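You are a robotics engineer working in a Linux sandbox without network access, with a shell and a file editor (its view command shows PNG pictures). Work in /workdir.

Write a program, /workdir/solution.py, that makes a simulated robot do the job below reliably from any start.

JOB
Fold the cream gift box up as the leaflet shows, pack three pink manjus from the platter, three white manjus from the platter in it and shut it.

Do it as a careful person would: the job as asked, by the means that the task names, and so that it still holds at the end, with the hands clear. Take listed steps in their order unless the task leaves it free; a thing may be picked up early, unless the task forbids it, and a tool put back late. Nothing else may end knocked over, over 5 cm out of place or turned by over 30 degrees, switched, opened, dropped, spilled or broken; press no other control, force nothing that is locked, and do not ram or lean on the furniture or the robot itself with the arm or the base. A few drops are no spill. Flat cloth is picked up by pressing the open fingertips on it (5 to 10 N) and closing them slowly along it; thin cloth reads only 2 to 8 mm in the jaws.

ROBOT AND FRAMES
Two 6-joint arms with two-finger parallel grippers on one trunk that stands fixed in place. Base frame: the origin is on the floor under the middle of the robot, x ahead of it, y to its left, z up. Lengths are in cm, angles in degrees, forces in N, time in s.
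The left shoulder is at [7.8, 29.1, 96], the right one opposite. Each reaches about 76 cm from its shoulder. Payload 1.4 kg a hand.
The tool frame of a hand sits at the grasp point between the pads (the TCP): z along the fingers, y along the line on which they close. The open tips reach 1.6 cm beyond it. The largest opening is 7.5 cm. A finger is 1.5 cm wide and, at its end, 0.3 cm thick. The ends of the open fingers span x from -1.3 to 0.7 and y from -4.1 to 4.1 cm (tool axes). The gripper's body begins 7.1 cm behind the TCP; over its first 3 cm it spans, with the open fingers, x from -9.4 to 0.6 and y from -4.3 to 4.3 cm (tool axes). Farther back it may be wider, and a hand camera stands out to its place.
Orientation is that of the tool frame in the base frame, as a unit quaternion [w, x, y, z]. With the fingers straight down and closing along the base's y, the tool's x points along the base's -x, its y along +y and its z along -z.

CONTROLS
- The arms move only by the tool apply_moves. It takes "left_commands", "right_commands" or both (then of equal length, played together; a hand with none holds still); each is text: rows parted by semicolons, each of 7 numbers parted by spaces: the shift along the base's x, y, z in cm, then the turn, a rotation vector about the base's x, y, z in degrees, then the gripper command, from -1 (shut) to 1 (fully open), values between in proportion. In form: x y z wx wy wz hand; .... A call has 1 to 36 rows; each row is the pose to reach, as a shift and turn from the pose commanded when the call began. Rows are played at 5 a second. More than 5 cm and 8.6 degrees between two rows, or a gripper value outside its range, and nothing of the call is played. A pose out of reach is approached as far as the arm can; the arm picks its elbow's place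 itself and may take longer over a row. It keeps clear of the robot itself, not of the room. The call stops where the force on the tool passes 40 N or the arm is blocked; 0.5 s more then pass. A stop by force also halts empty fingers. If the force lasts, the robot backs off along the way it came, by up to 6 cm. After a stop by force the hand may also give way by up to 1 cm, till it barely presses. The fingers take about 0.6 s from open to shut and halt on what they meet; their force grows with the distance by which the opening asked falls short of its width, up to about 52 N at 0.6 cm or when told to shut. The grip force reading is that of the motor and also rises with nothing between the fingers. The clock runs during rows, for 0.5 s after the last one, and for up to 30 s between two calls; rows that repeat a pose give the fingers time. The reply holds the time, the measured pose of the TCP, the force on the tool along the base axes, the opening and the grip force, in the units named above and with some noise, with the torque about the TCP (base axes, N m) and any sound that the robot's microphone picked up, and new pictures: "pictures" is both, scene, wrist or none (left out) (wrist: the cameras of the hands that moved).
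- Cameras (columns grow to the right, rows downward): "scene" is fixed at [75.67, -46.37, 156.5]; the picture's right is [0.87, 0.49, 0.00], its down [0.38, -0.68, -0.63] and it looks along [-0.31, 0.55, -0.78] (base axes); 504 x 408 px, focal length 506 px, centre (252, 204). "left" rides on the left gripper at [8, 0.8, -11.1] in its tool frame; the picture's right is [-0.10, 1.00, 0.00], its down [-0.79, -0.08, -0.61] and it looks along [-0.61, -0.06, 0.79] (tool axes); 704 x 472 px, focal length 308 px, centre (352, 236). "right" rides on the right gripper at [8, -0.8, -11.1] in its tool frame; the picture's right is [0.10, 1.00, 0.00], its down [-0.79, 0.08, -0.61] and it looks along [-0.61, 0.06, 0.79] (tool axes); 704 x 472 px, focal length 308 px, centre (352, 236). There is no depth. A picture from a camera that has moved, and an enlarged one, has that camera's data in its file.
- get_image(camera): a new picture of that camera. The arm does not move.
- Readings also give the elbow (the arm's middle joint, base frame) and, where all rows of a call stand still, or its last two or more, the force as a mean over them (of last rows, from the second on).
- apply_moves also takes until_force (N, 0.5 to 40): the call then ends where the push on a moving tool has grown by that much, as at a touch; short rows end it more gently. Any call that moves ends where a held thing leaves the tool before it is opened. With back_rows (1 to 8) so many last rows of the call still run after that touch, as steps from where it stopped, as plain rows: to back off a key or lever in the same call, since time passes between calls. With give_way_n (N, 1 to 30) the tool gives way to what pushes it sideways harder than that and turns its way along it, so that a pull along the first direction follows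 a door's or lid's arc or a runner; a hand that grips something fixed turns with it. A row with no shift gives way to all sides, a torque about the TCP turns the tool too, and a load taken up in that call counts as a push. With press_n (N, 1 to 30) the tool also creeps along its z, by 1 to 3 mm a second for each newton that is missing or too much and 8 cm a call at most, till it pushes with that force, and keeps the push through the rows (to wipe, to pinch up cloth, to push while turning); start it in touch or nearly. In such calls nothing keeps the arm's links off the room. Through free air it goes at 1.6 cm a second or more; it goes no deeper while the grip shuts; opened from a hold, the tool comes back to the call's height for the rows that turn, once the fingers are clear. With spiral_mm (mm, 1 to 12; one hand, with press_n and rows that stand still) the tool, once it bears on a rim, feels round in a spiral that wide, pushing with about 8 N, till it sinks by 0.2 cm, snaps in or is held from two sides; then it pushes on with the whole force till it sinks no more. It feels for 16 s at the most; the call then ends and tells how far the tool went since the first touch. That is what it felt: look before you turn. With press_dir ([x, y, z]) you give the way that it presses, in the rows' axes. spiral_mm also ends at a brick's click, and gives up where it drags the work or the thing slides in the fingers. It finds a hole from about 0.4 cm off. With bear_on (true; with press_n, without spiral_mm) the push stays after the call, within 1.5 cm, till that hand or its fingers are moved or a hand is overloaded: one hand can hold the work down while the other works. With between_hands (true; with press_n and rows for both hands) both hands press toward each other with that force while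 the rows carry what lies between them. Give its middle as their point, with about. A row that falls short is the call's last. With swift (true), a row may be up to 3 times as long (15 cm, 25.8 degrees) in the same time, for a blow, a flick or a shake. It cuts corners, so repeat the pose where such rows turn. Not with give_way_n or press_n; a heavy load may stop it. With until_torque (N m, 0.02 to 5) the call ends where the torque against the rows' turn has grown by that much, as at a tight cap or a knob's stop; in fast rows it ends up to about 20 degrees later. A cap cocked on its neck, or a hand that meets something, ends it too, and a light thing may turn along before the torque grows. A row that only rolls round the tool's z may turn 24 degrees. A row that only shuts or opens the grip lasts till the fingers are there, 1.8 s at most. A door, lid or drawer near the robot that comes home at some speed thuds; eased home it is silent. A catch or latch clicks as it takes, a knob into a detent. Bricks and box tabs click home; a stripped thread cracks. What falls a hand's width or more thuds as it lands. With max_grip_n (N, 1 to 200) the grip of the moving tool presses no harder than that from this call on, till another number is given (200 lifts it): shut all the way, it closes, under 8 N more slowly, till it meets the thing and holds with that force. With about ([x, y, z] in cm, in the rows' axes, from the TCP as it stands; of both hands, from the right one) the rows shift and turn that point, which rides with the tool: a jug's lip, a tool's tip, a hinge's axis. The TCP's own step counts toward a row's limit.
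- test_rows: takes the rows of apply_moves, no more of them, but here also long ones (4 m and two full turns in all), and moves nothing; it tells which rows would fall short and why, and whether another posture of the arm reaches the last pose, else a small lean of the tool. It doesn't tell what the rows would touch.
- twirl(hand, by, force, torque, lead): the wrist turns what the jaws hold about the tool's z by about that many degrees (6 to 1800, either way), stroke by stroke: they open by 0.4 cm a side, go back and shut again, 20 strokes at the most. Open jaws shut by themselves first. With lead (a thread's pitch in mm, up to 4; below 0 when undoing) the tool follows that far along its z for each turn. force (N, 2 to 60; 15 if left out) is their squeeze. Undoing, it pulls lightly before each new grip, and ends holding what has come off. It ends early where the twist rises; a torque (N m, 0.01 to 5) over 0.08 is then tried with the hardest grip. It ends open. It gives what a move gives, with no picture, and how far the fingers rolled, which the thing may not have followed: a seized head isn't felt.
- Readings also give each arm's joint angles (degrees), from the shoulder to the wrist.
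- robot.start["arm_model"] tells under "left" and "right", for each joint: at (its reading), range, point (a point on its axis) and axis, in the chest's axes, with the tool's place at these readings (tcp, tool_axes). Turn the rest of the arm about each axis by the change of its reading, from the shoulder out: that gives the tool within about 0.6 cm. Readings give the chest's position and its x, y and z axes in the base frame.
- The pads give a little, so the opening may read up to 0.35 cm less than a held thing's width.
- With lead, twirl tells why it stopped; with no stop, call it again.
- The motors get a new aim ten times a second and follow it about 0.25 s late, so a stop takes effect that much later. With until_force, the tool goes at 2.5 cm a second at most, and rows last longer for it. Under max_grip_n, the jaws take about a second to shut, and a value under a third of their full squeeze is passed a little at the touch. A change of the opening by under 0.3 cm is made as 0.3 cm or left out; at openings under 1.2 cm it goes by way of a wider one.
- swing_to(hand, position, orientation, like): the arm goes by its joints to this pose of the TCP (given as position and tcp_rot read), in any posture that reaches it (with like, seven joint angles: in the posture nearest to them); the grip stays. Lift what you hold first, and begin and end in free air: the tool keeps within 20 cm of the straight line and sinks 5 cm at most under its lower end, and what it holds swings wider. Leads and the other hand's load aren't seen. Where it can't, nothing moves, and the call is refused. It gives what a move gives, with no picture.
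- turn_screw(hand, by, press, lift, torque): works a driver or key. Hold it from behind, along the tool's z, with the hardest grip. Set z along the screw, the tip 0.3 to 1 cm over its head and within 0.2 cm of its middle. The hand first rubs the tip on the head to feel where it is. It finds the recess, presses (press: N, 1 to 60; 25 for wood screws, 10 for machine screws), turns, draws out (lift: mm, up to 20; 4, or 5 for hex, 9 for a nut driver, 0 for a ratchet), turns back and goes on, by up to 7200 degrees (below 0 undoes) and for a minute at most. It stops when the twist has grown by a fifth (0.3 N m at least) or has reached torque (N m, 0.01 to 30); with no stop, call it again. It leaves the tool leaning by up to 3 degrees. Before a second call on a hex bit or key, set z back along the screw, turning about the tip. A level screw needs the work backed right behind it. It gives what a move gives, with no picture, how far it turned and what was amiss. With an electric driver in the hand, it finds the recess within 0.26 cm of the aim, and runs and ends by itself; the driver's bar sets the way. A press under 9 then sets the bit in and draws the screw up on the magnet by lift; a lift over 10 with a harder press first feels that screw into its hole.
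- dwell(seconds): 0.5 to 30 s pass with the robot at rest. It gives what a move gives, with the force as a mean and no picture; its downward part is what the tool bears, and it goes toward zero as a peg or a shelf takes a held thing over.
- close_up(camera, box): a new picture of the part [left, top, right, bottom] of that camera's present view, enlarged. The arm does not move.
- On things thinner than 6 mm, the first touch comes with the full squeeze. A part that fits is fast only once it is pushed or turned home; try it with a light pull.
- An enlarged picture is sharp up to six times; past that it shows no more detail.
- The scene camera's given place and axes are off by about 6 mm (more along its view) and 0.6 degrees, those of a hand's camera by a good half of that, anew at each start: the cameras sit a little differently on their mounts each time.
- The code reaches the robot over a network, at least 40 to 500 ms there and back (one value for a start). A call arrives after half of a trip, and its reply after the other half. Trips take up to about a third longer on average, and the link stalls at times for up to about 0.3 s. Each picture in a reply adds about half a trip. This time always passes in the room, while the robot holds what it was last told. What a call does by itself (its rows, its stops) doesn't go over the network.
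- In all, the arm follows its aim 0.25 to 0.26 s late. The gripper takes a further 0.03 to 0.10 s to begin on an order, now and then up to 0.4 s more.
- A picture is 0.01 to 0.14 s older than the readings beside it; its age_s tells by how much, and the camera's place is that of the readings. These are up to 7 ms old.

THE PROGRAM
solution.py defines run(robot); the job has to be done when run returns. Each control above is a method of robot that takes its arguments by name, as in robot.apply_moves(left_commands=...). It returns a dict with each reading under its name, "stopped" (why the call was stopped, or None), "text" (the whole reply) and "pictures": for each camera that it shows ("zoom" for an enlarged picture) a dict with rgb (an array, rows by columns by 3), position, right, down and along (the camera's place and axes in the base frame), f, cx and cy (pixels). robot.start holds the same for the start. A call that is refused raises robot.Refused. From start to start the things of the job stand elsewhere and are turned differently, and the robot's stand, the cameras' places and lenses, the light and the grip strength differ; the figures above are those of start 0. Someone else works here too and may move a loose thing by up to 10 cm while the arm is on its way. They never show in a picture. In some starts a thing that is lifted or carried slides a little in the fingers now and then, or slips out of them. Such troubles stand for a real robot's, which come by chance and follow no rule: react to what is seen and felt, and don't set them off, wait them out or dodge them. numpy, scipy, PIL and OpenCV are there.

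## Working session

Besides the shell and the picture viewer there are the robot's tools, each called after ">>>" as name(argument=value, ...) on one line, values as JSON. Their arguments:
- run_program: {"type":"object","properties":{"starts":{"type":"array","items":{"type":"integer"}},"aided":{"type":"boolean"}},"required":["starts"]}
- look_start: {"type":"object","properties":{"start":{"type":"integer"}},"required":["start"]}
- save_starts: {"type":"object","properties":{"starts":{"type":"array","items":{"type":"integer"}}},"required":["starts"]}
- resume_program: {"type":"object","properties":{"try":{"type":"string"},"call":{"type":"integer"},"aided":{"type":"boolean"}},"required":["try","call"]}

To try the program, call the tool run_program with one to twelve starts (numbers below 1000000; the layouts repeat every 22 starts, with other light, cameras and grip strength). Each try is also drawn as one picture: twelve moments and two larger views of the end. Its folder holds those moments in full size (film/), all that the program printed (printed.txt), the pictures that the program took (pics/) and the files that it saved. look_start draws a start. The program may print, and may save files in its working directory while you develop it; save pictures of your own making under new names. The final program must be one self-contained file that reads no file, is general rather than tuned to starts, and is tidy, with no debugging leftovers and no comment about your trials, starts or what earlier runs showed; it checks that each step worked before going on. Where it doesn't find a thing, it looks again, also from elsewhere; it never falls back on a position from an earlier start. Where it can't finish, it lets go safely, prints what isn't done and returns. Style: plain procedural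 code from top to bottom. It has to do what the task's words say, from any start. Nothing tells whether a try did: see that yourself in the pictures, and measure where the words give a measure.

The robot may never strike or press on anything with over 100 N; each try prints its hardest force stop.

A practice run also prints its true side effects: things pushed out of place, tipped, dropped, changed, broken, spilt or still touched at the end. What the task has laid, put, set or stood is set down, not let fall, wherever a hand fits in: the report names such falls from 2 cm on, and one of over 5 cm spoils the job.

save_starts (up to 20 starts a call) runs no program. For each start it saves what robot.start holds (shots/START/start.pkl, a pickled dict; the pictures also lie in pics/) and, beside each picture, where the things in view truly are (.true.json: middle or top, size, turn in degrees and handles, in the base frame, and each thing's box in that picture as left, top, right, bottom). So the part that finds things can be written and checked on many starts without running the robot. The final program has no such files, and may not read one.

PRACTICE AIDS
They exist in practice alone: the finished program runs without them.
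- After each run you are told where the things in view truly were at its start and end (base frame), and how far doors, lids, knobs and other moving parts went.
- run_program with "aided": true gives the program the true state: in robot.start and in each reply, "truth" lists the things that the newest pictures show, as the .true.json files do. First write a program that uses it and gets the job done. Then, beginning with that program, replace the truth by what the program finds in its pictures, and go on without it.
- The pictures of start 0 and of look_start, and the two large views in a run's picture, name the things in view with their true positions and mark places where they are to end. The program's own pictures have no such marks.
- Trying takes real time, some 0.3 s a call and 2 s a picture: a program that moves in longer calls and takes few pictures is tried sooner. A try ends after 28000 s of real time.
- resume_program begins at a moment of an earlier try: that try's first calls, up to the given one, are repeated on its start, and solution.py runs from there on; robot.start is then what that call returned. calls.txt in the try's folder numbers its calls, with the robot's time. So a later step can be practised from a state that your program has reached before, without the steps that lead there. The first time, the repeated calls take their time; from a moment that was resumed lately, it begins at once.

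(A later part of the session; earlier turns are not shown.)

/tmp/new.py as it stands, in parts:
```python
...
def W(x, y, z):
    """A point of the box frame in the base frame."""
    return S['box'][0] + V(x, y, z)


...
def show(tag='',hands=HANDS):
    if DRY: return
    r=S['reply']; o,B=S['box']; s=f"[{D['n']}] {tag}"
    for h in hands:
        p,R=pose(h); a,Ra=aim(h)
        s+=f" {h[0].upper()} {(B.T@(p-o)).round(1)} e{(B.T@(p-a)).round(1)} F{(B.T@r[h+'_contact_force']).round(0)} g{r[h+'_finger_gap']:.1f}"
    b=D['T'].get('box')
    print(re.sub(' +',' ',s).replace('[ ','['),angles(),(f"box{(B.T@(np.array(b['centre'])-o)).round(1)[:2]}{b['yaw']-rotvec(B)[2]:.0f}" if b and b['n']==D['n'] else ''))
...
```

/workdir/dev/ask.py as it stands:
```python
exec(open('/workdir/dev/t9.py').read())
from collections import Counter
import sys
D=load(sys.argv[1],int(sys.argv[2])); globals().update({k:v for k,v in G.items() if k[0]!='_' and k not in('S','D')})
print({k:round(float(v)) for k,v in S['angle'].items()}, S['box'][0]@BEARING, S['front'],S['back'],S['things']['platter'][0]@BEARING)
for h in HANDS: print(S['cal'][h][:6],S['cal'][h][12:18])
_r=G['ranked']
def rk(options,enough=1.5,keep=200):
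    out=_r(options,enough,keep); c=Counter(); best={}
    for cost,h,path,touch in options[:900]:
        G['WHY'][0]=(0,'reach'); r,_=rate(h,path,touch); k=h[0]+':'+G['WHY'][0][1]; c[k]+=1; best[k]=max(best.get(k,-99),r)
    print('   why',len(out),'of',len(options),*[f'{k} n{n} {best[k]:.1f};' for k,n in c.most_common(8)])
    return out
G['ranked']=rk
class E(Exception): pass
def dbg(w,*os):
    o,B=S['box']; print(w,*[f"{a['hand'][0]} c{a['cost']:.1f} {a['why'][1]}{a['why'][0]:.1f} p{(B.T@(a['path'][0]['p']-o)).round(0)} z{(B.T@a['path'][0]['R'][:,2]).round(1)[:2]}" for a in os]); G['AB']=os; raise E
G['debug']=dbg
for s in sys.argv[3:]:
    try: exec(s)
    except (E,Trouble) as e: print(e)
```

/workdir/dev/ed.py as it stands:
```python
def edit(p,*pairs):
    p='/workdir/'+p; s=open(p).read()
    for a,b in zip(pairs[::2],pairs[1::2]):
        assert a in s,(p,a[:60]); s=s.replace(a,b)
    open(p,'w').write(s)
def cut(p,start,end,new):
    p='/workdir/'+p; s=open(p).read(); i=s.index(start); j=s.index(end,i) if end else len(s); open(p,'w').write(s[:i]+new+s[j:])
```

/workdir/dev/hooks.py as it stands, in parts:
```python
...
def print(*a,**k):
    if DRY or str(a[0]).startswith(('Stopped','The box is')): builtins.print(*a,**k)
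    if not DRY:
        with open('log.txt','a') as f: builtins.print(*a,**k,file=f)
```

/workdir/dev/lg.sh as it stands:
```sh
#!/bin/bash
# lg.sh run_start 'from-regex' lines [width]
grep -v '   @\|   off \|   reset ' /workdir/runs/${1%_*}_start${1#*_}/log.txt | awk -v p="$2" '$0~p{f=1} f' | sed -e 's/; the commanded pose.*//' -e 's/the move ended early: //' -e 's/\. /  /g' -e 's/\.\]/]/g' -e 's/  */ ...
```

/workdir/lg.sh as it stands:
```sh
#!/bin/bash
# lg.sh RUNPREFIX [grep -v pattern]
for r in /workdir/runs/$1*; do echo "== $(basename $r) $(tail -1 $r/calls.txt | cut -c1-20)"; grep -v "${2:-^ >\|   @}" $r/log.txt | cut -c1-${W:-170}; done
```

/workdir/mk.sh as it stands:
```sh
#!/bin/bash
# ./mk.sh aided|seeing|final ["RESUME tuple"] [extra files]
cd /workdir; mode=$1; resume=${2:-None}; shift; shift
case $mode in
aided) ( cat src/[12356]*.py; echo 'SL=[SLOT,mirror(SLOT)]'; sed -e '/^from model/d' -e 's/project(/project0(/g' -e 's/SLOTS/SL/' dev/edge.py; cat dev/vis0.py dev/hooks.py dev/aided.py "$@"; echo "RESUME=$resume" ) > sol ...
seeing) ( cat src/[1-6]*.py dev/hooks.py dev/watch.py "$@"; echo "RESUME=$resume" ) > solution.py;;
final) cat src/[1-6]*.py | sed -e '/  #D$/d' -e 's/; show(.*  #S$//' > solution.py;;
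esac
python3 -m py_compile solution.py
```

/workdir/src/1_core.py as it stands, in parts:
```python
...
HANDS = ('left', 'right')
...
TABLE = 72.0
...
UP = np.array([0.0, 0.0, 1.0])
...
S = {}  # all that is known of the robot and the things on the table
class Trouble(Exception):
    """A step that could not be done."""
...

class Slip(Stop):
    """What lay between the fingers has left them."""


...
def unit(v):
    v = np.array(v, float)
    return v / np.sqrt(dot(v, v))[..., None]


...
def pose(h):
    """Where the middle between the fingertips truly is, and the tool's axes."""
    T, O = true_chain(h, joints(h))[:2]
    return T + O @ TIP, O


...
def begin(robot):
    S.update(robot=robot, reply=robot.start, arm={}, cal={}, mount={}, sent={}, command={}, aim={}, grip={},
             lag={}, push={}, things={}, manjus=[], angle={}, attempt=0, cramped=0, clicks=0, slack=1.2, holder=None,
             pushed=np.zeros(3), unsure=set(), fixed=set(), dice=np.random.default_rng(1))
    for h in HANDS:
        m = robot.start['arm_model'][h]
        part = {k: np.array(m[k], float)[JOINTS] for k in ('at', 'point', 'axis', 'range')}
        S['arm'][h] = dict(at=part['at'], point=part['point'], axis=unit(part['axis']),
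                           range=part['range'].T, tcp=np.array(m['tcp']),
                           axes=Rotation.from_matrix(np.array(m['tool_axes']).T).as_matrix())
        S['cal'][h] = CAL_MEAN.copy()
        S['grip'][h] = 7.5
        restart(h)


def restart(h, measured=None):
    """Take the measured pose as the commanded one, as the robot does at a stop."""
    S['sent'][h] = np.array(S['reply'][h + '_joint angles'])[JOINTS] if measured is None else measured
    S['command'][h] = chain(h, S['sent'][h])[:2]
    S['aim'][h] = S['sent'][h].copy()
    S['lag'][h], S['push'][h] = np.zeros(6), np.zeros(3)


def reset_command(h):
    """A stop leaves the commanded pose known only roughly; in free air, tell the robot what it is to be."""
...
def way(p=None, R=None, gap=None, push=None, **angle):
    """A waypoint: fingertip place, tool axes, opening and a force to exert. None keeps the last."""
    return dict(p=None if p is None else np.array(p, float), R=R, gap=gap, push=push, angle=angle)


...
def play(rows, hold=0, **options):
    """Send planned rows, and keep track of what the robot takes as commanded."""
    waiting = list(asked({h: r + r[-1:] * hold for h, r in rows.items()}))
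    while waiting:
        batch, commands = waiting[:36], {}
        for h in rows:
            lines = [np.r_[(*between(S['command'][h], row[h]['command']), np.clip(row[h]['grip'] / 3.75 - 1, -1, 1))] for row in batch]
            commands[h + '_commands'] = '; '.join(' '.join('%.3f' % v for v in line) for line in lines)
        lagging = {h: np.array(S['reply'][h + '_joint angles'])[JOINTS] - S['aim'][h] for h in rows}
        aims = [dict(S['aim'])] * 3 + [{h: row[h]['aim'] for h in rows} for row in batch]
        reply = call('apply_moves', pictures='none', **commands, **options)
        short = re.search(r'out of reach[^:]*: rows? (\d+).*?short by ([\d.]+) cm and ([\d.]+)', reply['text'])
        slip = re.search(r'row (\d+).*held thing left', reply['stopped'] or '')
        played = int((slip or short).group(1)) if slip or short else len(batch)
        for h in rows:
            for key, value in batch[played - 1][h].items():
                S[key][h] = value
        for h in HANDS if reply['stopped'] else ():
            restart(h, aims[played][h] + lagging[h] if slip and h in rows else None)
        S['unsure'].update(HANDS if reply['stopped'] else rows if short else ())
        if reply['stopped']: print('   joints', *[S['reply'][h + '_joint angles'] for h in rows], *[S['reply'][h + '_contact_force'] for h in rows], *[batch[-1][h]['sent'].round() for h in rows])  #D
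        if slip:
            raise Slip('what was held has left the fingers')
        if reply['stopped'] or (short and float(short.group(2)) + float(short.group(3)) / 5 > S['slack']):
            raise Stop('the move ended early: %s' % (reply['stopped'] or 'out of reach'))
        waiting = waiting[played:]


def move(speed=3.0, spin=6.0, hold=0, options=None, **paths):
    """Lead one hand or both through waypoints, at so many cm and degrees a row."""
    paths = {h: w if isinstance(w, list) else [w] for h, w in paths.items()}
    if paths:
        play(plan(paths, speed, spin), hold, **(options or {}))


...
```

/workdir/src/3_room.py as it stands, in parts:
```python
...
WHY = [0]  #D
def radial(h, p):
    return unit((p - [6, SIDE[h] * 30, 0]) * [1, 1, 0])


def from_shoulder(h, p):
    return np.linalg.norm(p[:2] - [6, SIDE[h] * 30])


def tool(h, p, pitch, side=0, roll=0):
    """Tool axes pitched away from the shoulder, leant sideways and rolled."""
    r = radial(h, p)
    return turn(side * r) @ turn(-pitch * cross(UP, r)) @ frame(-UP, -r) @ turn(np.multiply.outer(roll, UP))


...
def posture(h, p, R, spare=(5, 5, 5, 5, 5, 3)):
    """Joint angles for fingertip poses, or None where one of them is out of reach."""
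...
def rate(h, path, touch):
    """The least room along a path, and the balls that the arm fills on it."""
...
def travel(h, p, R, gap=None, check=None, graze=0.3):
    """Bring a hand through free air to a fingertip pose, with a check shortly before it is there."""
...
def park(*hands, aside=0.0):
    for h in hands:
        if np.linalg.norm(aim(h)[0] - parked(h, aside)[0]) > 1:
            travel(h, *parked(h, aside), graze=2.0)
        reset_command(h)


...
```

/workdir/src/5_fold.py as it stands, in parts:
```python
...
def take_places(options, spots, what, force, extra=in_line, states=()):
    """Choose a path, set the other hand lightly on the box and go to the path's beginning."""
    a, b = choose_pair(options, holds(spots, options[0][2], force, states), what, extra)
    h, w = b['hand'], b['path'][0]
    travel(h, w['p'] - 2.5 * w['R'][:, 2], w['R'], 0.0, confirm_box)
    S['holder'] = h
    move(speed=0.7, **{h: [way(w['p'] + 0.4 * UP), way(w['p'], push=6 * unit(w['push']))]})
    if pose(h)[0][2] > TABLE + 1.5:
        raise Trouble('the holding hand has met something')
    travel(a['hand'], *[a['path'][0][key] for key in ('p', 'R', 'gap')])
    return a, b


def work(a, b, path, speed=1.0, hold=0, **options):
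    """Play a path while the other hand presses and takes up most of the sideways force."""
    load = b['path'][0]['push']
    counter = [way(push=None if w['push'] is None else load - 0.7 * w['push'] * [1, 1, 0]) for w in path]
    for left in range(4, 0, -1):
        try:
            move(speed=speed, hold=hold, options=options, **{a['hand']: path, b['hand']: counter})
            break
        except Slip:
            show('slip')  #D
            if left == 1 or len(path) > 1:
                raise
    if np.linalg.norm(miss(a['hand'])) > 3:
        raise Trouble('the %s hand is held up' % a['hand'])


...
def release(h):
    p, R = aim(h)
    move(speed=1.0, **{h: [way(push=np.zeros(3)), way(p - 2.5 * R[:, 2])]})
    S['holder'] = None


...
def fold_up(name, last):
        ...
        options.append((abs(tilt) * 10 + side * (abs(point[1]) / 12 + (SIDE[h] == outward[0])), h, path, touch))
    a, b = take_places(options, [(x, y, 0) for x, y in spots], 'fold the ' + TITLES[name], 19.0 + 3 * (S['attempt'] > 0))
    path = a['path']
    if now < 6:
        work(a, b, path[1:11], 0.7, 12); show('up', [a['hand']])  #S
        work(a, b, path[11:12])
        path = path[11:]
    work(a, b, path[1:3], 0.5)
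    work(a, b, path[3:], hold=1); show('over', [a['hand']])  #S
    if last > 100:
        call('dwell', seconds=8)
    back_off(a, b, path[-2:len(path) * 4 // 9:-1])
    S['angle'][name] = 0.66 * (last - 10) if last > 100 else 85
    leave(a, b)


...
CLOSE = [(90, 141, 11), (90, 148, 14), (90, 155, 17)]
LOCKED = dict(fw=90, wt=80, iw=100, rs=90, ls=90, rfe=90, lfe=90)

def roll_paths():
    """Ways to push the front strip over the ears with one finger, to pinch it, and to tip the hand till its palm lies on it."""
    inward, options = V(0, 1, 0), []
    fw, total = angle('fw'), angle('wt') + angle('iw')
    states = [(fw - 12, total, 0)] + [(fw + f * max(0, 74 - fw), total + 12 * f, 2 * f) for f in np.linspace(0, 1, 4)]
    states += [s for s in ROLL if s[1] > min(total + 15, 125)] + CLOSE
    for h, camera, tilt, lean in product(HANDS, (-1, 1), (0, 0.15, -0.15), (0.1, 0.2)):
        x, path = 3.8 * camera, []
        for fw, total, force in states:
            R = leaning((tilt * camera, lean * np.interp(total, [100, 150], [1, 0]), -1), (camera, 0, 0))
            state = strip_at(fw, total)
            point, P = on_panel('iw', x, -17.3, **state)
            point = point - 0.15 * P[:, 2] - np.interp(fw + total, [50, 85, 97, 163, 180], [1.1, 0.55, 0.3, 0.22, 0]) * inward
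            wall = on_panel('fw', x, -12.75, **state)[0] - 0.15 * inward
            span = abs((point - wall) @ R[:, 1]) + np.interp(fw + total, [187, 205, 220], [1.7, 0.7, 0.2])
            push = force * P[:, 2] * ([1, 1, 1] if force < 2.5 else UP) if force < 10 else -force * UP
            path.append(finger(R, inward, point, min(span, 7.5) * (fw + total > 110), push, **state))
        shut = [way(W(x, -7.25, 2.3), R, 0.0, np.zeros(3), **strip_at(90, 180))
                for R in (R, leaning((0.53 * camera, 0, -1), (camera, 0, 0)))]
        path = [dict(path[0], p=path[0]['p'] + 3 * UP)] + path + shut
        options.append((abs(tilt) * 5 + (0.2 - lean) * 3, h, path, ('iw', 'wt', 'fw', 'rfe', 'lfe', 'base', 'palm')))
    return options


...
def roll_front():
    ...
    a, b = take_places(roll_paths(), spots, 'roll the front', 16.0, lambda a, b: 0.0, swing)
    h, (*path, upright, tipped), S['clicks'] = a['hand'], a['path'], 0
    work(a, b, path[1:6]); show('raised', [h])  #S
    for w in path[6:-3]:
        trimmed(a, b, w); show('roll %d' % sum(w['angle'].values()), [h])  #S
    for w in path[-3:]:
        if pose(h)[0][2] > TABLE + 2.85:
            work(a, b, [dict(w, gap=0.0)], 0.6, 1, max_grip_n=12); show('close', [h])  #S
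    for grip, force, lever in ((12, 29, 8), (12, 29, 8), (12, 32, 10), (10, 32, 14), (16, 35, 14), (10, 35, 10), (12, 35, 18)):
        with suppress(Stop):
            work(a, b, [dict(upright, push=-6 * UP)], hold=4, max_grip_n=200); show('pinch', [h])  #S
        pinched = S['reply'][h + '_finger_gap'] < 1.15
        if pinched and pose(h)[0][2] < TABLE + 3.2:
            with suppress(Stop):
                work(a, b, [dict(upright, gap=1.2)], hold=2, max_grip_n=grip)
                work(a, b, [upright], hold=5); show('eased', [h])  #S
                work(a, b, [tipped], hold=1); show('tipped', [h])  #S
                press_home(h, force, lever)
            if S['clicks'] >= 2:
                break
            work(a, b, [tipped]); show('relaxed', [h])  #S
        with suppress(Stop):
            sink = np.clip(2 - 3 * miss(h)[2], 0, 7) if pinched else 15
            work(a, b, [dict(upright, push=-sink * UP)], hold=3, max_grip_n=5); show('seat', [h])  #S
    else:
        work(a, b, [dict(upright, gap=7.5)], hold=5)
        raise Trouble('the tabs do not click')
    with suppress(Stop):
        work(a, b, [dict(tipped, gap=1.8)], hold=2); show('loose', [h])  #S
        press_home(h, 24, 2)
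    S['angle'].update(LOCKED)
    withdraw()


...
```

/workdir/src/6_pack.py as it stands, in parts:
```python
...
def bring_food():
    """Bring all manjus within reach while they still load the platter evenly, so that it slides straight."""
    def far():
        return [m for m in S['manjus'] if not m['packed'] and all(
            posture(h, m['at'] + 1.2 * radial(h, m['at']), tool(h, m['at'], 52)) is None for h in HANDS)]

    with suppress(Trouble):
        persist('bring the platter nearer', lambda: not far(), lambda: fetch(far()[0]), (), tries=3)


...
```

```bash
cd /workdir; cat > /tmp/e.py <<'E'
from ed import *
C,F='/workdir/src/1_core.py','/workdir/src/5_fold.py'
edit(C,"""slack=1.2, holder=None,
             pushed=np.zeros(3),""","""slack=1.2, holder=None,
             bear_on=False, pushed=np.zeros(3),""",
"""        S['unsure'].update(HANDS if reply['stopped'] else rows if short else ())
""","""        S['unsure'].update(HANDS if reply['stopped'] else rows if short else ())
        S['bear_on'] |= '(%s hand): the arm was blocked' % S['holder'] in (reply['stopped'] or '')
""")
edit(F,'''    """Choose a path, set the other hand lightly on the box and go to the path's beginning."""
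''','''    """Choose a path, set the other hand lightly on the box and go to the path's beginning.

    Once the robot has taken a holding hand for blocked, it is left to the robot to keep up that hand's push.
    """
''',
"way(w['p'], push=6 * unit(w['push']))]})","way(w['p'], push=(3 if S['bear_on'] else 6) * unit(w['push']))]})",
"""    travel(a['hand'], *[a['path'][0][key] for key in ('p', 'R', 'gap')])
""","""    travel(a['hand'], *[a['path'][0][key] for key in ('p', 'R', 'gap')])
    if S['bear_on']:
        push = (w['push'] + b['path'][-2]['push']) / 2
        move(hold=6, options=dict(press_n=force - 3, press_dir=[0, 0, -1], bear_on=True), **{h: way(push=push)}); show('bear', [h])  #S
        S['unsure'].add(h)
""",
"""    load = b['path'][0]['push']
    counter = [way(push=None if w['push'] is None else load - 0.7 * w['push'] * [1, 1, 0]) for w in path]
""","""    load, paths = b['path'][0]['push'], {a['hand']: path}
    if not S['bear_on']:
        paths[b['hand']] = [way(push=None if w['push'] is None else load - 0.7 * w['push'] * [1, 1, 0]) for w in path]
""",
"options=options, **{a['hand']: path, b['hand']: counter})","options=options, **paths)",
"""    move(speed=1.0, **{h: [way(push=np.zeros(3)), way(p - 2.5 * R[:, 2])]})
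    S['holder'] = None
""","""    with suppress(Stop):
        move(**{h: way(push=np.zeros(3))})
    move(speed=1.0, **{h: way(p - 2.5 * R[:, 2])})
    S['holder'] = None
""",
"""        options.append((abs(tilt) * 5 + (0.2 - lean) * 3, h, path, ('iw', 'wt', 'fw', 'rfe', 'lfe', 'base', 'palm')))
""","""        q = posture(h, path[-1]['p'], path[-1]['R'])
        if q is not None:
            straight_elbow = max(0, 45 - q[2]) / 8
            options.append((abs(tilt) * 5 + (0.2 - lean) * 3 + straight_elbow, h, path, ('iw', 'wt', 'fw', 'rfe', 'lfe', 'base', 'palm')))
""",
"""    for grip, force, lever in ((12, 29, 8), (12, 29, 8), (12, 32, 10), (10, 32, 14), (16, 35, 14), (10, 35, 10), (12, 35, 18)):
        with suppress(Stop):""","""    for grip, force, lever, highest in PRESSES:
        with suppress(Trouble):""",
"""pose(h)[0][2] < TABLE + 3.2:
            with suppress(Stop):""","""pose(h)[0][2] < TABLE + highest:
            with suppress(Trouble):""",
"""            work(a, b, [tipped]); show('relaxed', [h])  #S
        with suppress(Stop):""","""            with suppress(Trouble):
                work(a, b, [tipped]); show('relaxed', [h])  #S
        with suppress(Trouble):""",
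"""        raise Trouble('the tabs do not click')
    with suppress(Stop):""","""        raise Trouble('the tabs do not click')
    with suppress(Trouble):""",
"""LOCKED = dict(""","""# Presses on the wall top: the grip, the force, the further tipping, and how high the fingertips may stand before it.
PRESSES = [(12, 29, 8, 3.2), (12, 29, 8, 3.2), (12, 32, 10, 3.4), (10, 32, 14, 3.5), (16, 35, 14, 3.6), (10, 35, 10, 3.7), (12, 35, 18, 3.8)]
LOCKED = dict(""")
E
cd dev; PYTHONPATH=. python3 /tmp/e.py; cd ..; grep -n "options\[0\]" src/*.py; grep -n "^   @" runs/099_start31/log.txt | sed -n '14,24p' | tr '\n' ' '
```

```text
src/5_fold.py:64:    a, b = choose_pair(options, holds(spots, options[0][2], force, states), what, extra)
103:   @ 272 cpu 82 wall 1171 114:   @ 294 cpu 86 wall 1252 125:   @ 316 cpu 89 wall 1337 135:   @ 336 cpu 92 wall 1410 139:   @ 345 cpu 93 wall 1434 153:   @ 368 cpu 97 wall 1511 157:   @ 377 cpu 99 wall 1537 167:   @ 397 cpu 101 wall 1598 177:   @ 417 cpu 104 wall 1658 187:   @ 437 cpu 107 wall 1721 197:   @ 457 cpu 109 wall 1780 Traceback (most recent call last):
  File "/tmp/e.py", line 3, in <module>
    edit(C,"""slack=1.2, holder=None,
    ~~~~^^^^^^^^^^^^^^^^^^^^^^^^^^^^^
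                 pushed=np.zeros(3),""","""slack=1.2, holder=None,
                 ^^^^^^^^^^^^^^^^^^^^^^^^^^^^^^^^^^^^^^^^^^^^^^^^^
    ...<3 lines>...
            S['bear_on'] |= '(%s hand): the arm was blocked' % S['holder'] in (reply['stopped'] or '')
            ^^^^^^^^^^^^^^^^^^^^^^^^^^^^^^^^^^^^^^^^^^^^^^^^^^^^^^^^^^^^^^^^^^^^^^^^^^^^^^^^^^^^^^^^^^
    """)
    ^^^^
  File "/workdir/dev/ed.py", line 2, in edit
    p='/workdir/'+p; s=open(p).read()
                       ~~~~^^^
FileNotFoundError: [Errno 2] No such file or directory: '/workdir//workdir/src/1_core.py'
```

```bash
cd /workdir; python3 - <<'E'
s=open('/tmp/e.py').read()
s=s.replace("'/workdir/src/1_core.py','/workdir/src/5_fold.py'","'src/1_core.py','src/5_fold.py'")
s=s.replace("""        if q is not None:
            straight_elbow = max(0, 45 - q[2]) / 8
            options.append(""","""        straight_elbow = 0 if q is None else max(0, 45 - q[2]) / 8
        options.append(""")
open('/tmp/e.py','w').write(s)
E
cd dev; PYTHONPATH=. python3 /tmp/e.py; cd ..; sed -i "s/        state = D.get//" /dev/null; python3 - <<'E'
s=open('/workdir/dev/hooks.py').read()
print('S.update(a)' in s)
E
./mk.sh seeing "[('099_start31',272,2)]"; cd dev; python3 ask.py 099_start108 230 "S['bear_on']=False" "roll_front()" 2>&1 | tail -1 | cut -c1-200;  cd ..; diff bak/src_099/5_fold.py src/5_fold.py | grep -c '^>'
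```

```text
True

29sed: couldn't edit /dev/null: not a regular file
```

>>> resume_program(try="099_start31", call=272, aided=true)

```text
start 31: the program ran to its end; ended at 1489 s after 280 calls; force stops 0; side effects: none; picture: runs/104_start31/film.png
truly, at the start (base frame, cm): cream gift box middle [37.3, 16.7, 72.1], turned -44.0 degrees; pink manju middle [48.6, -6.6, 74.2], turned -45.0 degrees; cream gift box inside top [37.4, 16.8, 72.3], turned -44.0 degrees; pink manju middle [59.6, 4.5, 74.2], turned -45.0 degrees; pink manju middle [54.1, -1.1, 74.2], turned -45.0 degrees; white manju middle [59.8, -6.7, 74.2], turned -45.0 degrees; white manju middle [65.3, -1.2, 74.2], turned -45.0 degrees; white manju middle [54.2, -12.2, 74.2], turned -45.0 degrees; cream gift box left front ear middle [21.0, 18.1, 72.1], turned to -0.0 degrees (shut 90.0, open 0.0); cream gift box front wall middle [30.2, 9.3, 72.1], turned to -0.0 degrees (shut 90.0, open 0.0); cream gift box left side middle [28.1, 25.5, 72.1], turned to 0.0 degrees (shut 90.0, open 0.0); cream gift box wall top middle [28.2, 7.2, 72.1], turned to -0.0 degrees (shut 90.0, open 0.0); cream gift box inner wall middle [26.2, 5.2, 72.1], turned to -0.0 degrees (shut 90.0, open 0.0); cream gift box left back ear middle [35.2, 32.8, 72.1], turned to 0.0 degrees (shut 90.0, open 0.0); cream gift box back wall middle [44.4, 24.1, 72.1], turned to -0.0 degrees (shut 90.0, open 0.0); cream gift box right front ear middle [39.3, 0.5, 72.1], turned to -0.0 degrees (shut 90.0, open 0.0)
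truly, at the end (base frame, cm): cream gift box middle [25.6, 11.1, 72.2], turned -44.0 degrees; pink manju middle [48.6, -6.6, 74.2], turned -45.0 degrees; cream gift box inside top [25.7, 11.2, 72.3], turned -44.0 degrees; pink manju middle [59.6, 4.5, 74.2], turned -45.0 degrees; pink manju middle [54.1, -1.1, 74.2], turned -45.0 degrees; white manju middle [59.8, -6.7, 74.2], turned -45.0 degrees; white manju middle [65.3, -1.2, 74.2], turned -45.0 degrees; white manju middle [54.2, -12.2, 74.2], turned -45.0 degrees; cream gift box left lid wing middle [31.3, 33.8, 72.2], turned to 0.1 degrees (shut 90.0, open 0.0); cream gift box lid flap middle [45.0, 31.2, 74.1], turned to 64.2 degrees (shut 90.0, open 0.0); cream gift box left back ear middle [25.4, 21.5, 74.7], turned to 90.4 degrees (shut 90.0, open 0.0); cream gift box lid middle [39.4, 25.4, 72.1], turned to 0.0 degrees (shut 90.0, open 0.0); cream gift box back wall middle [32.7, 18.5, 72.2], turned to -0.0 degrees (shut 90.0, open 0.0); cream gift box left side middle [18.3, 18.2, 74.7], turned to 89.2 degrees (shut 90.0, open 0.0); cream gift box right back ear middle [35.9, 11.3, 74.7], turned to 90.8 degrees (shut 90.0, open 0.0); cream gift box right lid wing middle [48.0, 17.6, 72.2], turned to 0.3 degrees (shut 90.0, open 0.0)
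truly, parts that move: cream gift box left front ear turns from 90 (shut) to 0 (open) degrees: -0 at the start, -12.5 to 149.7 on the way, 89.6 at the end; cream gift box front wall turns from 90 (shut) to 0 (open) degrees: -0 at the start, -0 to 90.6 on the way, 89.4 at the end; cream gift box left side turns from 90 (shut) to 0 (open) degrees: 0 at the start, 0 to 140.6 on the way, 89.2 at the end; cream gift box wall top turns from 90 (shut) to 0 (open) degrees: -0 at the start, -0 to 91 on the way, 88.7 at the end; cream gift box inner wall turns from 90 (shut) to 0 (open) degrees: -0 at the start, -0 to 125 on the way, 90.5 at the end; cream gift box left back ear turns from 90 (shut) to 0 (open) degrees: 0 at the start, -12.5 to 153.4 on the way, 90.4 at the end; cream gift box back wall turns from 90 (shut) to 0 (open) degrees: -0 at the start, -1 to 0.3 on the way, -0 at the end; cream gift box right front ear turns from 90 (shut) to 0 (open) degrees: -0 at the start, -18 to 148.1 on the way, 89.6 at the end
Stopped: could not fold the right wing. Not done: fold the back wall, the wings and the flap; bring the manjus within reach; pack the pink manjus; pack the white manjus; leave the platter at its place; shut the box.
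```

```bash
cd /workdir; d=$(ls -d runs/*_start31 | tail -1); echo $d; dev/lg.sh ${d:5:3}_31 '.' 75 150 | grep -v joints
```

```text
runs/104_start31
 > fold the tuck flap l c0.0 lf6.9 p[0 29 3] z[-0 -0.1] r c0.7 lbe1.1 p[-3 17 0] z[-0.1 0.4] ap1.3
[279] up L [-0.2 27.3 1.9] e[-0.2 -0.1 -0.8] F[-0 13 -1] g6.6 ls=89 lbe=91 lf=24 rbe=91 box[0.8 0.4]1
 # 281 stopped in row 9 (right hand): the arm was blocked (hand on something outside)
Trying to fold the tuck flap: stopped in row 9 (right hand): the arm was blocked (hand on something outside)
 = [293] look u9.2 v26.2 -45 q0.82 e[-0 -0.2] 1 lf8
 > fold the tuck flap l c0.2 lf6.9 p[6 29 4] z[-0 -0.2] r c1.4 lbe0.9 p[6 17 0] z[0.2 0.5] ap0.5
 # 300 stopped in row 16 (right hand): the arm was blocked (hand on something outside)
Trying to fold the tuck flap: stopped in row 16 (right hand): the arm was blocked (hand on something outside)
 = [312] look u8.8 v25.8 -44 q0.82 e[ 0 -0.2] 1 lf8
 > move the box l c0.0 base2.9 p[10 3 7] z[0 0] 
[318] moved L [10.8 2.9 3.1] e[-0.1 -0.1 -0.3] F[-1 -1 0] g0.2 fw=89 wt=89 iw=90 rfe=90 rs=90 box[1.4 0.6]0
 = [321] look u9.3 v26.0 -45 q0.79 e[ 0 -0.2] 1
 > fold the tuck flap l c0.7 lf6.9 p[3 29 4] z[-0 -0.2] r c0.7 lbe1.2 p[0 18 0] z[-0.1 0.4] ap1.3
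 # 329 stopped in row 16 (right hand): the arm was blocked (hand on something outside)
Trying to fold the tuck flap: stopped in row 16 (right hand): the arm was blocked (hand on something outside)
 = [341] look u9.1 v25.4 -45 q0.80 e[ 0 -0.2] 1 lf7/10
 > fold the tuck flap l c0.5 lf6.9 p[6 29 4] z[0 -0.2] r c1.2 lbe0.9 p[6 17 0] z[0.2 0.5] ap0.8
 # 348 stopped in row 16 (right hand): the arm was blocked (hand on something outside)
Trying to fold the tuck flap: stopped in row 16 (right hand): the arm was blocked (hand on something outside)
 = [360] look u8.9 v24.9 -45 q0.80 e[-0 -0.3] 1 lf9
 > fold the tuck flap l c0.3 lf6.9 p[6 29 4] z[-0 -0.2] r c1.4 lbe0.9 p[6 18 0] z[0.2 0.5] ap0.8
 # 367 stopped in row 16 (right hand): the arm was blocked (hand on something outside)
Trying to fold the tuck flap: stopped in row 16 (right hand): the arm was blocked (hand on something outside)
 = [378] look u8.5 v24.5 -44 q0.82 e[-0 -0.2] 1 lf8
 > move the box l c0.0 base2.9 p[10 3 7] z[0 0] 
[384] moved L [11.1 4.1 3.1] e[-0.1 -0.2 -0.3] F[-3 0 -0] g0.2 box[1.8 1.7]0
 = [387] look u9.4 v25.8 -45 q0.81 e[ 0 -0.2] 1
 > fold the tuck flap l c0.5 lf6.9 p[6 29 4] z[0 -0.2] r c1.5 lbe0.9 p[6 17 0] z[0.2 0.5] ap0.8
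[394] bear R [5 16.5 -1.2] e[-1 -1 -1.5] F[-2 -2 22] g0.0 lf=10 box[0.9 0.4]1
[396] over L [6 24.2 3.3] e[-0 -0.1 0.4] F[2 5 2] g3.8 lf=106 box[0.8 0.3]1
 = [405] look u9.4 v25.8 -45 q0.80 e[ 0 -0.2] 1 lf66
 > fold the right wing l c0.0 lf3.4 p[12 19 3] z[-0.1 -0 ] r c1.6 robot0.4 p[-4 17 0] z[0 0.6] ap0.7
 # 413 stopped in row 15 (right hand): the arm was blocked (hand on something outside)
Trying to fold the right wing: stopped in row 15 (right hand): the arm was blocked (hand on something outside)
 = [425] look u9.4 v25.3 -44 q0.80 e[-0 -0.3] 0 rlw-0
 > fold the right wing l c0.2 lf3.4 p[12 19 3] z[-0.1 -0 ] r c2.6 robot0.0 p[-2 19 0] z[0.2 0.7] ap0.2
 # 433 stopped in row 16 (right hand): the arm was blocked (hand on something outside)
Trying to fold the right wing: stopped in row 16 (right hand): the arm was blocked (hand on something outside)
 # 434 stopped in row 5 (right hand): the arm was blocked (hand on something outside)
While withdrawing: stopped in row 5 (right hand): the arm was blocked (hand on something outside)
 # 442 right hand out of reach, approached as far as the arm can: row 8 (row 8: the arm would meet the robot's body; short by 0.5 cm and 0.0 degrees)
 = [446] look u9.3 v25.1 -44 q0.82 e[-0 -0.2] 1 rlw-0
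 > move the box l c0.0 base2.9 p[10 3 7] z[0 0] 
[452] moved L [10.4 3.5 3.2] e[-0.1 -0.2 -0.2] F[-1 -1 0] g0.2 box[0.9 1.3]-0
 = [455] look u9.3 v26.0 -45 q0.80 e[ 0 -0.2] 1
 > fold the right wing l c1.4 lf4.4 p[12 19 3] z[-0.1 0.1] r c2.1 robot1.1 p[-2 17 0] z[0 0.6] ap0.5
 # 463 stopped in row 16 (right hand): the arm was blocked (hand on something outside)
Trying to fold the right wing: stopped in row 16 (right hand): the arm was blocked (hand on something outside)
 # 470 stopped in row 5 (right hand): the arm was blocked (hand on something outside)
While withdrawing: stopped in row 5 (right hand): the arm was blocked (hand on something outside)
 = [476] look u9.3 v26.1 -45 q0.81 e[-0 -0.2] 1 rlw-1
 > fold the right wing l c0.7 lf3.3 p[12 19 3] z[-0.1 -0 ] r c3.0 robot0.8 p[-4 17 0] z[-0.1 0.7] ap-0.1
 # 484 stopped in row 16 (right hand): the arm was blocked (hand on something outside)
Trying to fold the right wing: stopped in row 16 (right hand): the arm was blocked (hand on something outside)
 = [496] look u9.4 v25.9 -45 q0.81 e[ 0 -0.3] 1 rlw-0
 > fold the right wing l c0.4 lf3.3 p[12 19 3] z[-0.1 -0 ] r c2.5 robot0.4 p[-2 18 0] z[-0 0.7] ap0.5
 # 504 stopped in row 16 (right hand): the arm was blocked (hand on something outside)
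Trying to fold the right wing: stopped in row 16 (right hand): the arm was blocked (hand on something outside)
 = [516] look u9.4 v25.8 -45 q0.79 e[-0.1 -0.2] 1 rlw-0
 > fold the right wing l c0.5 lf3.3 p[12 19 3] z[-0.1 -0 ] r c2.3 robot-0.2 p[-2 19 0] z[0.2 0.7] ap0.1
 # 524 stopped in row 16 (right hand): the arm was blocked (hand on something outside)
Trying to fold the right wing: stopped in row 16 (right hand): the arm was blocked (hand on something outside)
```

```bash
cd /workdir
cat > dev/x_block.py <<'E'
def xblock():
    S['bear_on']=False
    def tr(f):
        try: f(); return 'ok'
        except Trouble as e:
            m=re.search(r'row (\d+) \((\w)',str(e)); return 'S'+(m.group(1)+m.group(2) if m else str(e)[:40])+'o'*('outside' in str(e))
    def test(tag,h,x,y,pitch,side,roll,gap=0.0,force=19):
        p=W(x,y,0.3); R=tool(h,p,pitch,side,roll); load=force*(max(0,pitch-15)/150*radial(h,p)-UP)
        path=[way(p-2.5*R[:,2],R,gap,np.zeros(3)),way(p,R,gap,load)]
        room=rate(h,path,('table',))[0]
        if room<0: print('T',tag,(x,y,pitch,side,roll),'no room',round(room,1),WHY[0][1]); return
        out=[]
        for i in range(2):
            try:
                travel(h,path[0]['p'],R,gap); S['unsure'].add(h); reset_command(h)
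                move(speed=0.7,**{h:[way(p+0.4*UP,R),way(p,push=3*unit(load))]})
            except Trouble as e: out.append('x'+str(e)[:30]); break
            res=tr(lambda:move(hold=2,**{h:way(push=load)}))
            if res=='ok': res+='(F%.0f z%.1f r%.1f)'%(S['reply'][h+'_contact_force'][2],(pose(h)[0]-p)[2],(pose(h)[0]-p)@radial(h,p))
            out.append(res)
            for _ in range(3):
                if tr(lambda:move(**{h:[way(p,R,push=np.zeros(3)),way(path[0]['p'])]}))=='ok': break
        print('T',tag,(x,y,pitch,side,roll,gap),'d%.0f'%from_shoulder(h,p),'room %.1f'%room,' '.join(out))
    r='right'
    for roll in (-90,-45,45,90): test('lid',r,0,17.5,25,0,roll)
    test('lid open',r,0,17.5,25,0,-90,3.0)
    test('lid near',r,6,16,10,0,-90); test('lid near',r,6,16,10,0,90)
    test('lid far',r,6,24,35,0,0)
    test('base',r,0,0,25,0,-90); test('base',r,0,0,25,0,90); test('base',r,0,0,0,0,0)
    test('table',r,19,8,25,0,0); test('table',r,19,8,0,0,0); test('table',r,18,22,35,0,0)
    park(r)
    test('left lid','left',0,17.5,10,0,0); test('left lid','left',6,24,30,0,0)
E
./mk.sh seeing "[('099_start31',272,[('probe',xblock)])]" dev/x_block.py
```

```text
(no output)
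```

>>> resume_program(try="099_start31", call=272, aided=true)

```text
start 31: the program ran to its end; ended at 925 s after 73 calls; force stops 0; side effects: none; picture: runs/105_start31/film.png
truly, at the start (base frame, cm): cream gift box middle [37.3, 16.7, 72.1], turned -44.0 degrees; pink manju middle [48.6, -6.6, 74.2], turned -45.0 degrees; cream gift box inside top [37.4, 16.8, 72.3], turned -44.0 degrees; pink manju middle [59.6, 4.5, 74.2], turned -45.0 degrees; pink manju middle [54.1, -1.1, 74.2], turned -45.0 degrees; white manju middle [59.8, -6.7, 74.2], turned -45.0 degrees; white manju middle [65.3, -1.2, 74.2], turned -45.0 degrees; white manju middle [54.2, -12.2, 74.2], turned -45.0 degrees; cream gift box left front ear middle [21.0, 18.1, 72.1], turned to -0.0 degrees (shut 90.0, open 0.0); cream gift box front wall middle [30.2, 9.3, 72.1], turned to -0.0 degrees (shut 90.0, open 0.0); cream gift box left side middle [28.1, 25.5, 72.1], turned to 0.0 degrees (shut 90.0, open 0.0); cream gift box wall top middle [28.2, 7.2, 72.1], turned to -0.0 degrees (shut 90.0, open 0.0); cream gift box inner wall middle [26.2, 5.2, 72.1], turned to -0.0 degrees (shut 90.0, open 0.0); cream gift box left back ear middle [35.2, 32.8, 72.1], turned to 0.0 degrees (shut 90.0, open 0.0); cream gift box back wall middle [44.4, 24.1, 72.1], turned to -0.0 degrees (shut 90.0, open 0.0); cream gift box right front ear middle [39.3, 0.5, 72.1], turned to -0.0 degrees (shut 90.0, open 0.0)
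truly, at the end (base frame, cm): cream gift box middle [26.2, 11.8, 72.2], turned -45.0 degrees; pink manju middle [48.6, -6.6, 74.2], turned -45.0 degrees; cream gift box inside top [26.3, 12.0, 72.3], turned -45.0 degrees; pink manju middle [59.6, 4.5, 74.2], turned -45.0 degrees; pink manju middle [54.1, -1.1, 74.2], turned -45.0 degrees; white manju middle [59.8, -6.7, 74.2], turned -45.0 degrees; white manju middle [65.3, -1.2, 74.2], turned -45.0 degrees; white manju middle [54.2, -12.2, 74.2], turned -45.0 degrees; cream gift box lid middle [40.2, 26.0, 72.1], turned to 0.0 degrees (shut 90.0, open 0.0); cream gift box lid flap middle [46.7, 32.6, 72.2], turned to 0.1 degrees (shut 90.0, open 0.0); cream gift box right lid wing middle [48.7, 18.1, 72.2], turned to 0.3 degrees (shut 90.0, open 0.0); cream gift box back wall middle [33.4, 19.1, 72.2], turned to -0.0 degrees (shut 90.0, open 0.0); cream gift box right back ear middle [36.5, 11.9, 74.7], turned to 91.0 degrees (shut 90.0, open 0.0); cream gift box left lid wing middle [32.1, 34.4, 72.2], turned to 0.1 degrees (shut 90.0, open 0.0); cream gift box left back ear middle [26.1, 22.2, 74.7], turned to 90.7 degrees (shut 90.0, open 0.0); cream gift box right side middle [33.4, 4.7, 74.7], turned to 90.1 degrees (shut 90.0, open 0.0)
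truly, parts that move: cream gift box left front ear turns from 90 (shut) to 0 (open) degrees: -0 at the start, -0 to -0 on the way, -0 at the end; cream gift box front wall turns from 90 (shut) to 0 (open) degrees: -0 at the start, -0 to 89.4 on the way, 89.4 at the end; cream gift box left side turns from 90 (shut) to 0 (open) degrees: 0 at the start, 0 to 89.3 on the way, 89.3 at the end; cream gift box wall top turns from 90 (shut) to 0 (open) degrees: -0 at the start, -0 to 88.8 on the way, 88.8 at the end; cream gift box inner wall turns from 90 (shut) to 0 (open) degrees: -0 at the start, -0 to -0 on the way, -0 at the end; cream gift box left back ear turns from 90 (shut) to 0 (open) degrees: 0 at the start, 0 to 90.8 on the way, 90.7 at the end; cream gift box back wall turns from 90 (shut) to 0 (open) degrees: -0 at the start, -0.3 to -0 on the way, -0 at the end; cream gift box right front ear turns from 90 (shut) to 0 (open) degrees: -0 at the start, -0 to -0 on the way, -0 at the end
The box is folded, packed and shut.
```

```bash
cd /workdir; d=$(ls -d runs/*_start31 | tail -1); echo $d; grep '^T\|Stopped' $d/log.txt | cut -c1-160
```

```text
runs/105_start31
T lid (0, 17.5, 25, 0, -90, 0.0) d63 room 1.2 ok(F20 z-1.6 r-1.1) S11ro
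T lid (0, 17.5, 25, 0, -45) no room -99.0 l
T lid (0, 17.5, 25, 0, 45) no room -99.0 l
T lid (0, 17.5, 25, 0, 90, 0.0) d63 room 2.3 ok(F18 z-1.5 r-1.2) ok(F20 z-1.5 r-1.2)
T lid open (0, 17.5, 25, 0, -90, 3.0) d63 room 1.7 S11ro S11ro
T lid near (6, 16, 10, 0, -90) no room -99.0 l
T lid near (6, 16, 10, 0, 90) no room -99.0 l
T lid far (6, 24, 35, 0, 0) no room -99.0 l
T base (0, 0, 25, 0, -90) no room -4.6 robot
T base (0, 0, 25, 0, 90) no room -2.4 robot
T base (0, 0, 0, 0, 0, 0.0) d46 room 0.7 ok(F20 z-0.7 r-0.5) ok(F20 z-0.8 r-0.5)
T table (19, 8, 25, 0, 0, 0.0) d51 room 5.0 ok(F18 z-1.1 r-1.0) ok(F19 z-1.1 r-1.2)
T table (19, 8, 0, 0, 0) no room -99.0 table
T table (18, 22, 35, 0, 0) no room -99.0 table
T left lid (0, 17.5, 10, 0, 0, 0.0) d32 room 6.3 ok(F23 z-0.2 r-0.3) ok(F22 z-0.2 r-0.2)
T left lid (6, 24, 30, 0, 0, 0.0) d41 room 5.7 ok(F25 z-0.1 r-0.5) ok(F25 z-0.2 r-0.6)
The box is folded, packed and shut.
```

```bash
cd /workdir
cp bak/src_099/1_core.py src/1_core.py
cat > /tmp/e.py <<'E'
from ed import *
C,F='src/1_core.py','src/5_fold.py'
edit(C,'''class Slip(Stop):''','''class Blocked(Stop):
    """All rows were played, but the robot has taken the holding hand for blocked and dropped the pushes."""


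class Slip(Stop):''',
"""        played = int(""","""        blocked = len(waiting) == len(batch) and 'row %d (%s hand): the arm was blocked' % (len(batch), S['holder']) in (reply['stopped'] or '')
        played = int(""",
"""            restart(h, aims[played][h] + lagging[h] if slip and h in rows else None)
""","""            known = h in rows and (slip or blocked and h != S['holder'])
            restart(h, None if not known else aims[played][h] + lagging[h] if slip else aims[-1][h])
""",
"""        if reply['stopped'] or (short""","""        if blocked:
            raise Blocked('the holding hand is taken for blocked')
        if reply['stopped'] or (short""")
edit(F,'''    """Choose a path, set the other hand lightly on the box and go to the path's beginning.

    Once the robot has taken a holding hand for blocked, it is left to the robot to keep up that hand's push.
    """
''','''    """Choose a path, set the other hand lightly on the box and go to the path's beginning."""
''',
"""    move(speed=0.7, **{h: [way(w['p'] + 0.4 * UP), way(w['p'], push=(3 if S['bear_on'] else 6) * unit(w['push']))]})
""","""    with suppress(Blocked):
        move(speed=0.7, **{h: [way(w['p'] + 0.4 * UP), way(w['p'], push=6 * unit(w['push']))]})
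""",
"""    if S['bear_on']:
        push = (w['push'] + b['path'][-2]['push']) / 2
        move(hold=6, options=dict(press_n=force - 3, press_dir=[0, 0, -1], bear_on=True), **{h: way(push=push)}); show('bear', [h])  #S
        S['unsure'].add(h)
""","",
"""    load, paths = b['path'][0]['push'], {a['hand']: path}
    if not S['bear_on']:
        paths[b['hand']] = [way(push=None if w['push'] is None else load - 0.7 * w['push'] * [1, 1, 0]) for w in path]
""","""    load = b['path'][0]['push']
    counter = [way(push=None if w['push'] is None else load - 0.7 * w['push'] * [1, 1, 0]) for w in path]
""",
"""            move(speed=speed, hold=hold, options=options, **paths)
""","""            with suppress(Blocked):
                move(speed=speed, hold=hold, options=options, **{a['hand']: path, b['hand']: counter})
""",
"""    work(a, b, path[3:], hold=1); show('over', [a['hand']])  #S
    if last > 100:
""","""    work(a, b, path[3:], hold=1); show('over', [a['hand']])  #S
    if last > 100:
        if not S['push'][a['hand']].any():
            move(speed=1.0, **{a['hand']: path[-1]}); show('again', [a['hand']])  #S
""")
E
cd dev; PYTHONPATH=. python3 /tmp/e.py; cd ..; ./mk.sh seeing "[('099_start31',272,2)]"; diff bak/src_099/1_core.py src/1_core.py | grep -c '^>'
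```

```text
9
```

>>> resume_program(try="099_start31", call=272, aided=true)

```text
start 31: the program ran to its end; ended at 2221 s after 556 calls; force stops 0; side effects: none; picture: runs/106_start31/film.png
truly, at the start (base frame, cm): cream gift box middle [37.3, 16.7, 72.1], turned -44.0 degrees; pink manju middle [48.6, -6.6, 74.2], turned -45.0 degrees; cream gift box inside top [37.4, 16.8, 72.3], turned -44.0 degrees; pink manju middle [59.6, 4.5, 74.2], turned -45.0 degrees; pink manju middle [54.1, -1.1, 74.2], turned -45.0 degrees; white manju middle [59.8, -6.7, 74.2], turned -45.0 degrees; white manju middle [65.3, -1.2, 74.2], turned -45.0 degrees; white manju middle [54.2, -12.2, 74.2], turned -45.0 degrees; cream gift box left front ear middle [21.0, 18.1, 72.1], turned to -0.0 degrees (shut 90.0, open 0.0); cream gift box front wall middle [30.2, 9.3, 72.1], turned to -0.0 degrees (shut 90.0, open 0.0); cream gift box left side middle [28.1, 25.5, 72.1], turned to 0.0 degrees (shut 90.0, open 0.0); cream gift box wall top middle [28.2, 7.2, 72.1], turned to -0.0 degrees (shut 90.0, open 0.0); cream gift box inner wall middle [26.2, 5.2, 72.1], turned to -0.0 degrees (shut 90.0, open 0.0); cream gift box left back ear middle [35.2, 32.8, 72.1], turned to 0.0 degrees (shut 90.0, open 0.0); cream gift box back wall middle [44.4, 24.1, 72.1], turned to -0.0 degrees (shut 90.0, open 0.0); cream gift box right front ear middle [39.3, 0.5, 72.1], turned to -0.0 degrees (shut 90.0, open 0.0)
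truly, at the end (base frame, cm): cream gift box middle [32.6, 3.8, 72.1], turned -44.0 degrees; pink manju middle [32.6, 4.2, 73.7], turned -21.0 degrees; cream gift box inside top [32.7, 3.9, 72.3], turned -44.0 degrees; pink manju middle [36.6, -1.2, 73.7], turned -112.0 degrees; pink manju middle [27.7, 8.3, 73.7], turned -22.0 degrees; white manju middle [36.1, 7.7, 73.7], turned -11.0 degrees; white manju middle [31.1, 12.0, 73.7], turned 18.0 degrees; white manju middle [40.9, 2.7, 73.7], turned -89.0 degrees; cream gift box left lid wing middle [30.7, 15.7, 83.0], turned to 93.2 degrees (shut 90.0, open 0.0); cream gift box left back ear middle [32.4, 14.1, 74.7], turned to 89.8 degrees (shut 90.0, open 0.0); cream gift box lid middle [39.0, 10.5, 83.1], turned to 51.9 degrees (shut 90.0, open 0.0); cream gift box left side middle [25.3, 10.8, 74.7], turned to 90.6 degrees (shut 90.0, open 0.0); cream gift box lid flap middle [36.6, 8.0, 91.2], turned to 43.5 degrees (shut 90.0, open 0.0); cream gift box back wall middle [39.0, 10.5, 74.2], turned to 51.2 degrees (shut 90.0, open 0.0); gift box leaflet middle [69.1, 47.2, 85.3], turned -46.0 degrees; cream gift box wall top middle [27.5, -1.5, 77.3], turned to 86.1 degrees (shut 90.0, open 0.0)
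truly, parts that move: cream gift box left front ear turns from 90 (shut) to 0 (open) degrees: -0 at the start, -0 to -0 on the way, -0 at the end; cream gift box front wall turns from 90 (shut) to 0 (open) degrees: -0 at the start, -0 to 90.5 on the way, 89.5 at the end; cream gift box left side turns from 90 (shut) to 0 (open) degrees: 0 at the start, 0 to 91 on the way, 90.6 at the end; cream gift box wall top turns from 90 (shut) to 0 (open) degrees: -0 at the start, -0 to 88.8 on the way, 86.1 at the end; cream gift box inner wall turns from 90 (shut) to 0 (open) degrees: -0 at the start, -0 to 93.1 on the way, 93.1 at the end; cream gift box left back ear turns from 90 (shut) to 0 (open) degrees: 0 at the start, 0 to 91.4 on the way, 89.8 at the end; cream gift box back wall turns from 90 (shut) to 0 (open) degrees: -0 at the start, -0.3 to 90.6 on the way, 51.2 at the end; cream gift box right front ear turns from 90 (shut) to 0 (open) degrees: -0 at the start, -0 to 90 on the way, 89.6 at the end
Stopped: could not shut the lid. Not done: shut the box.
```

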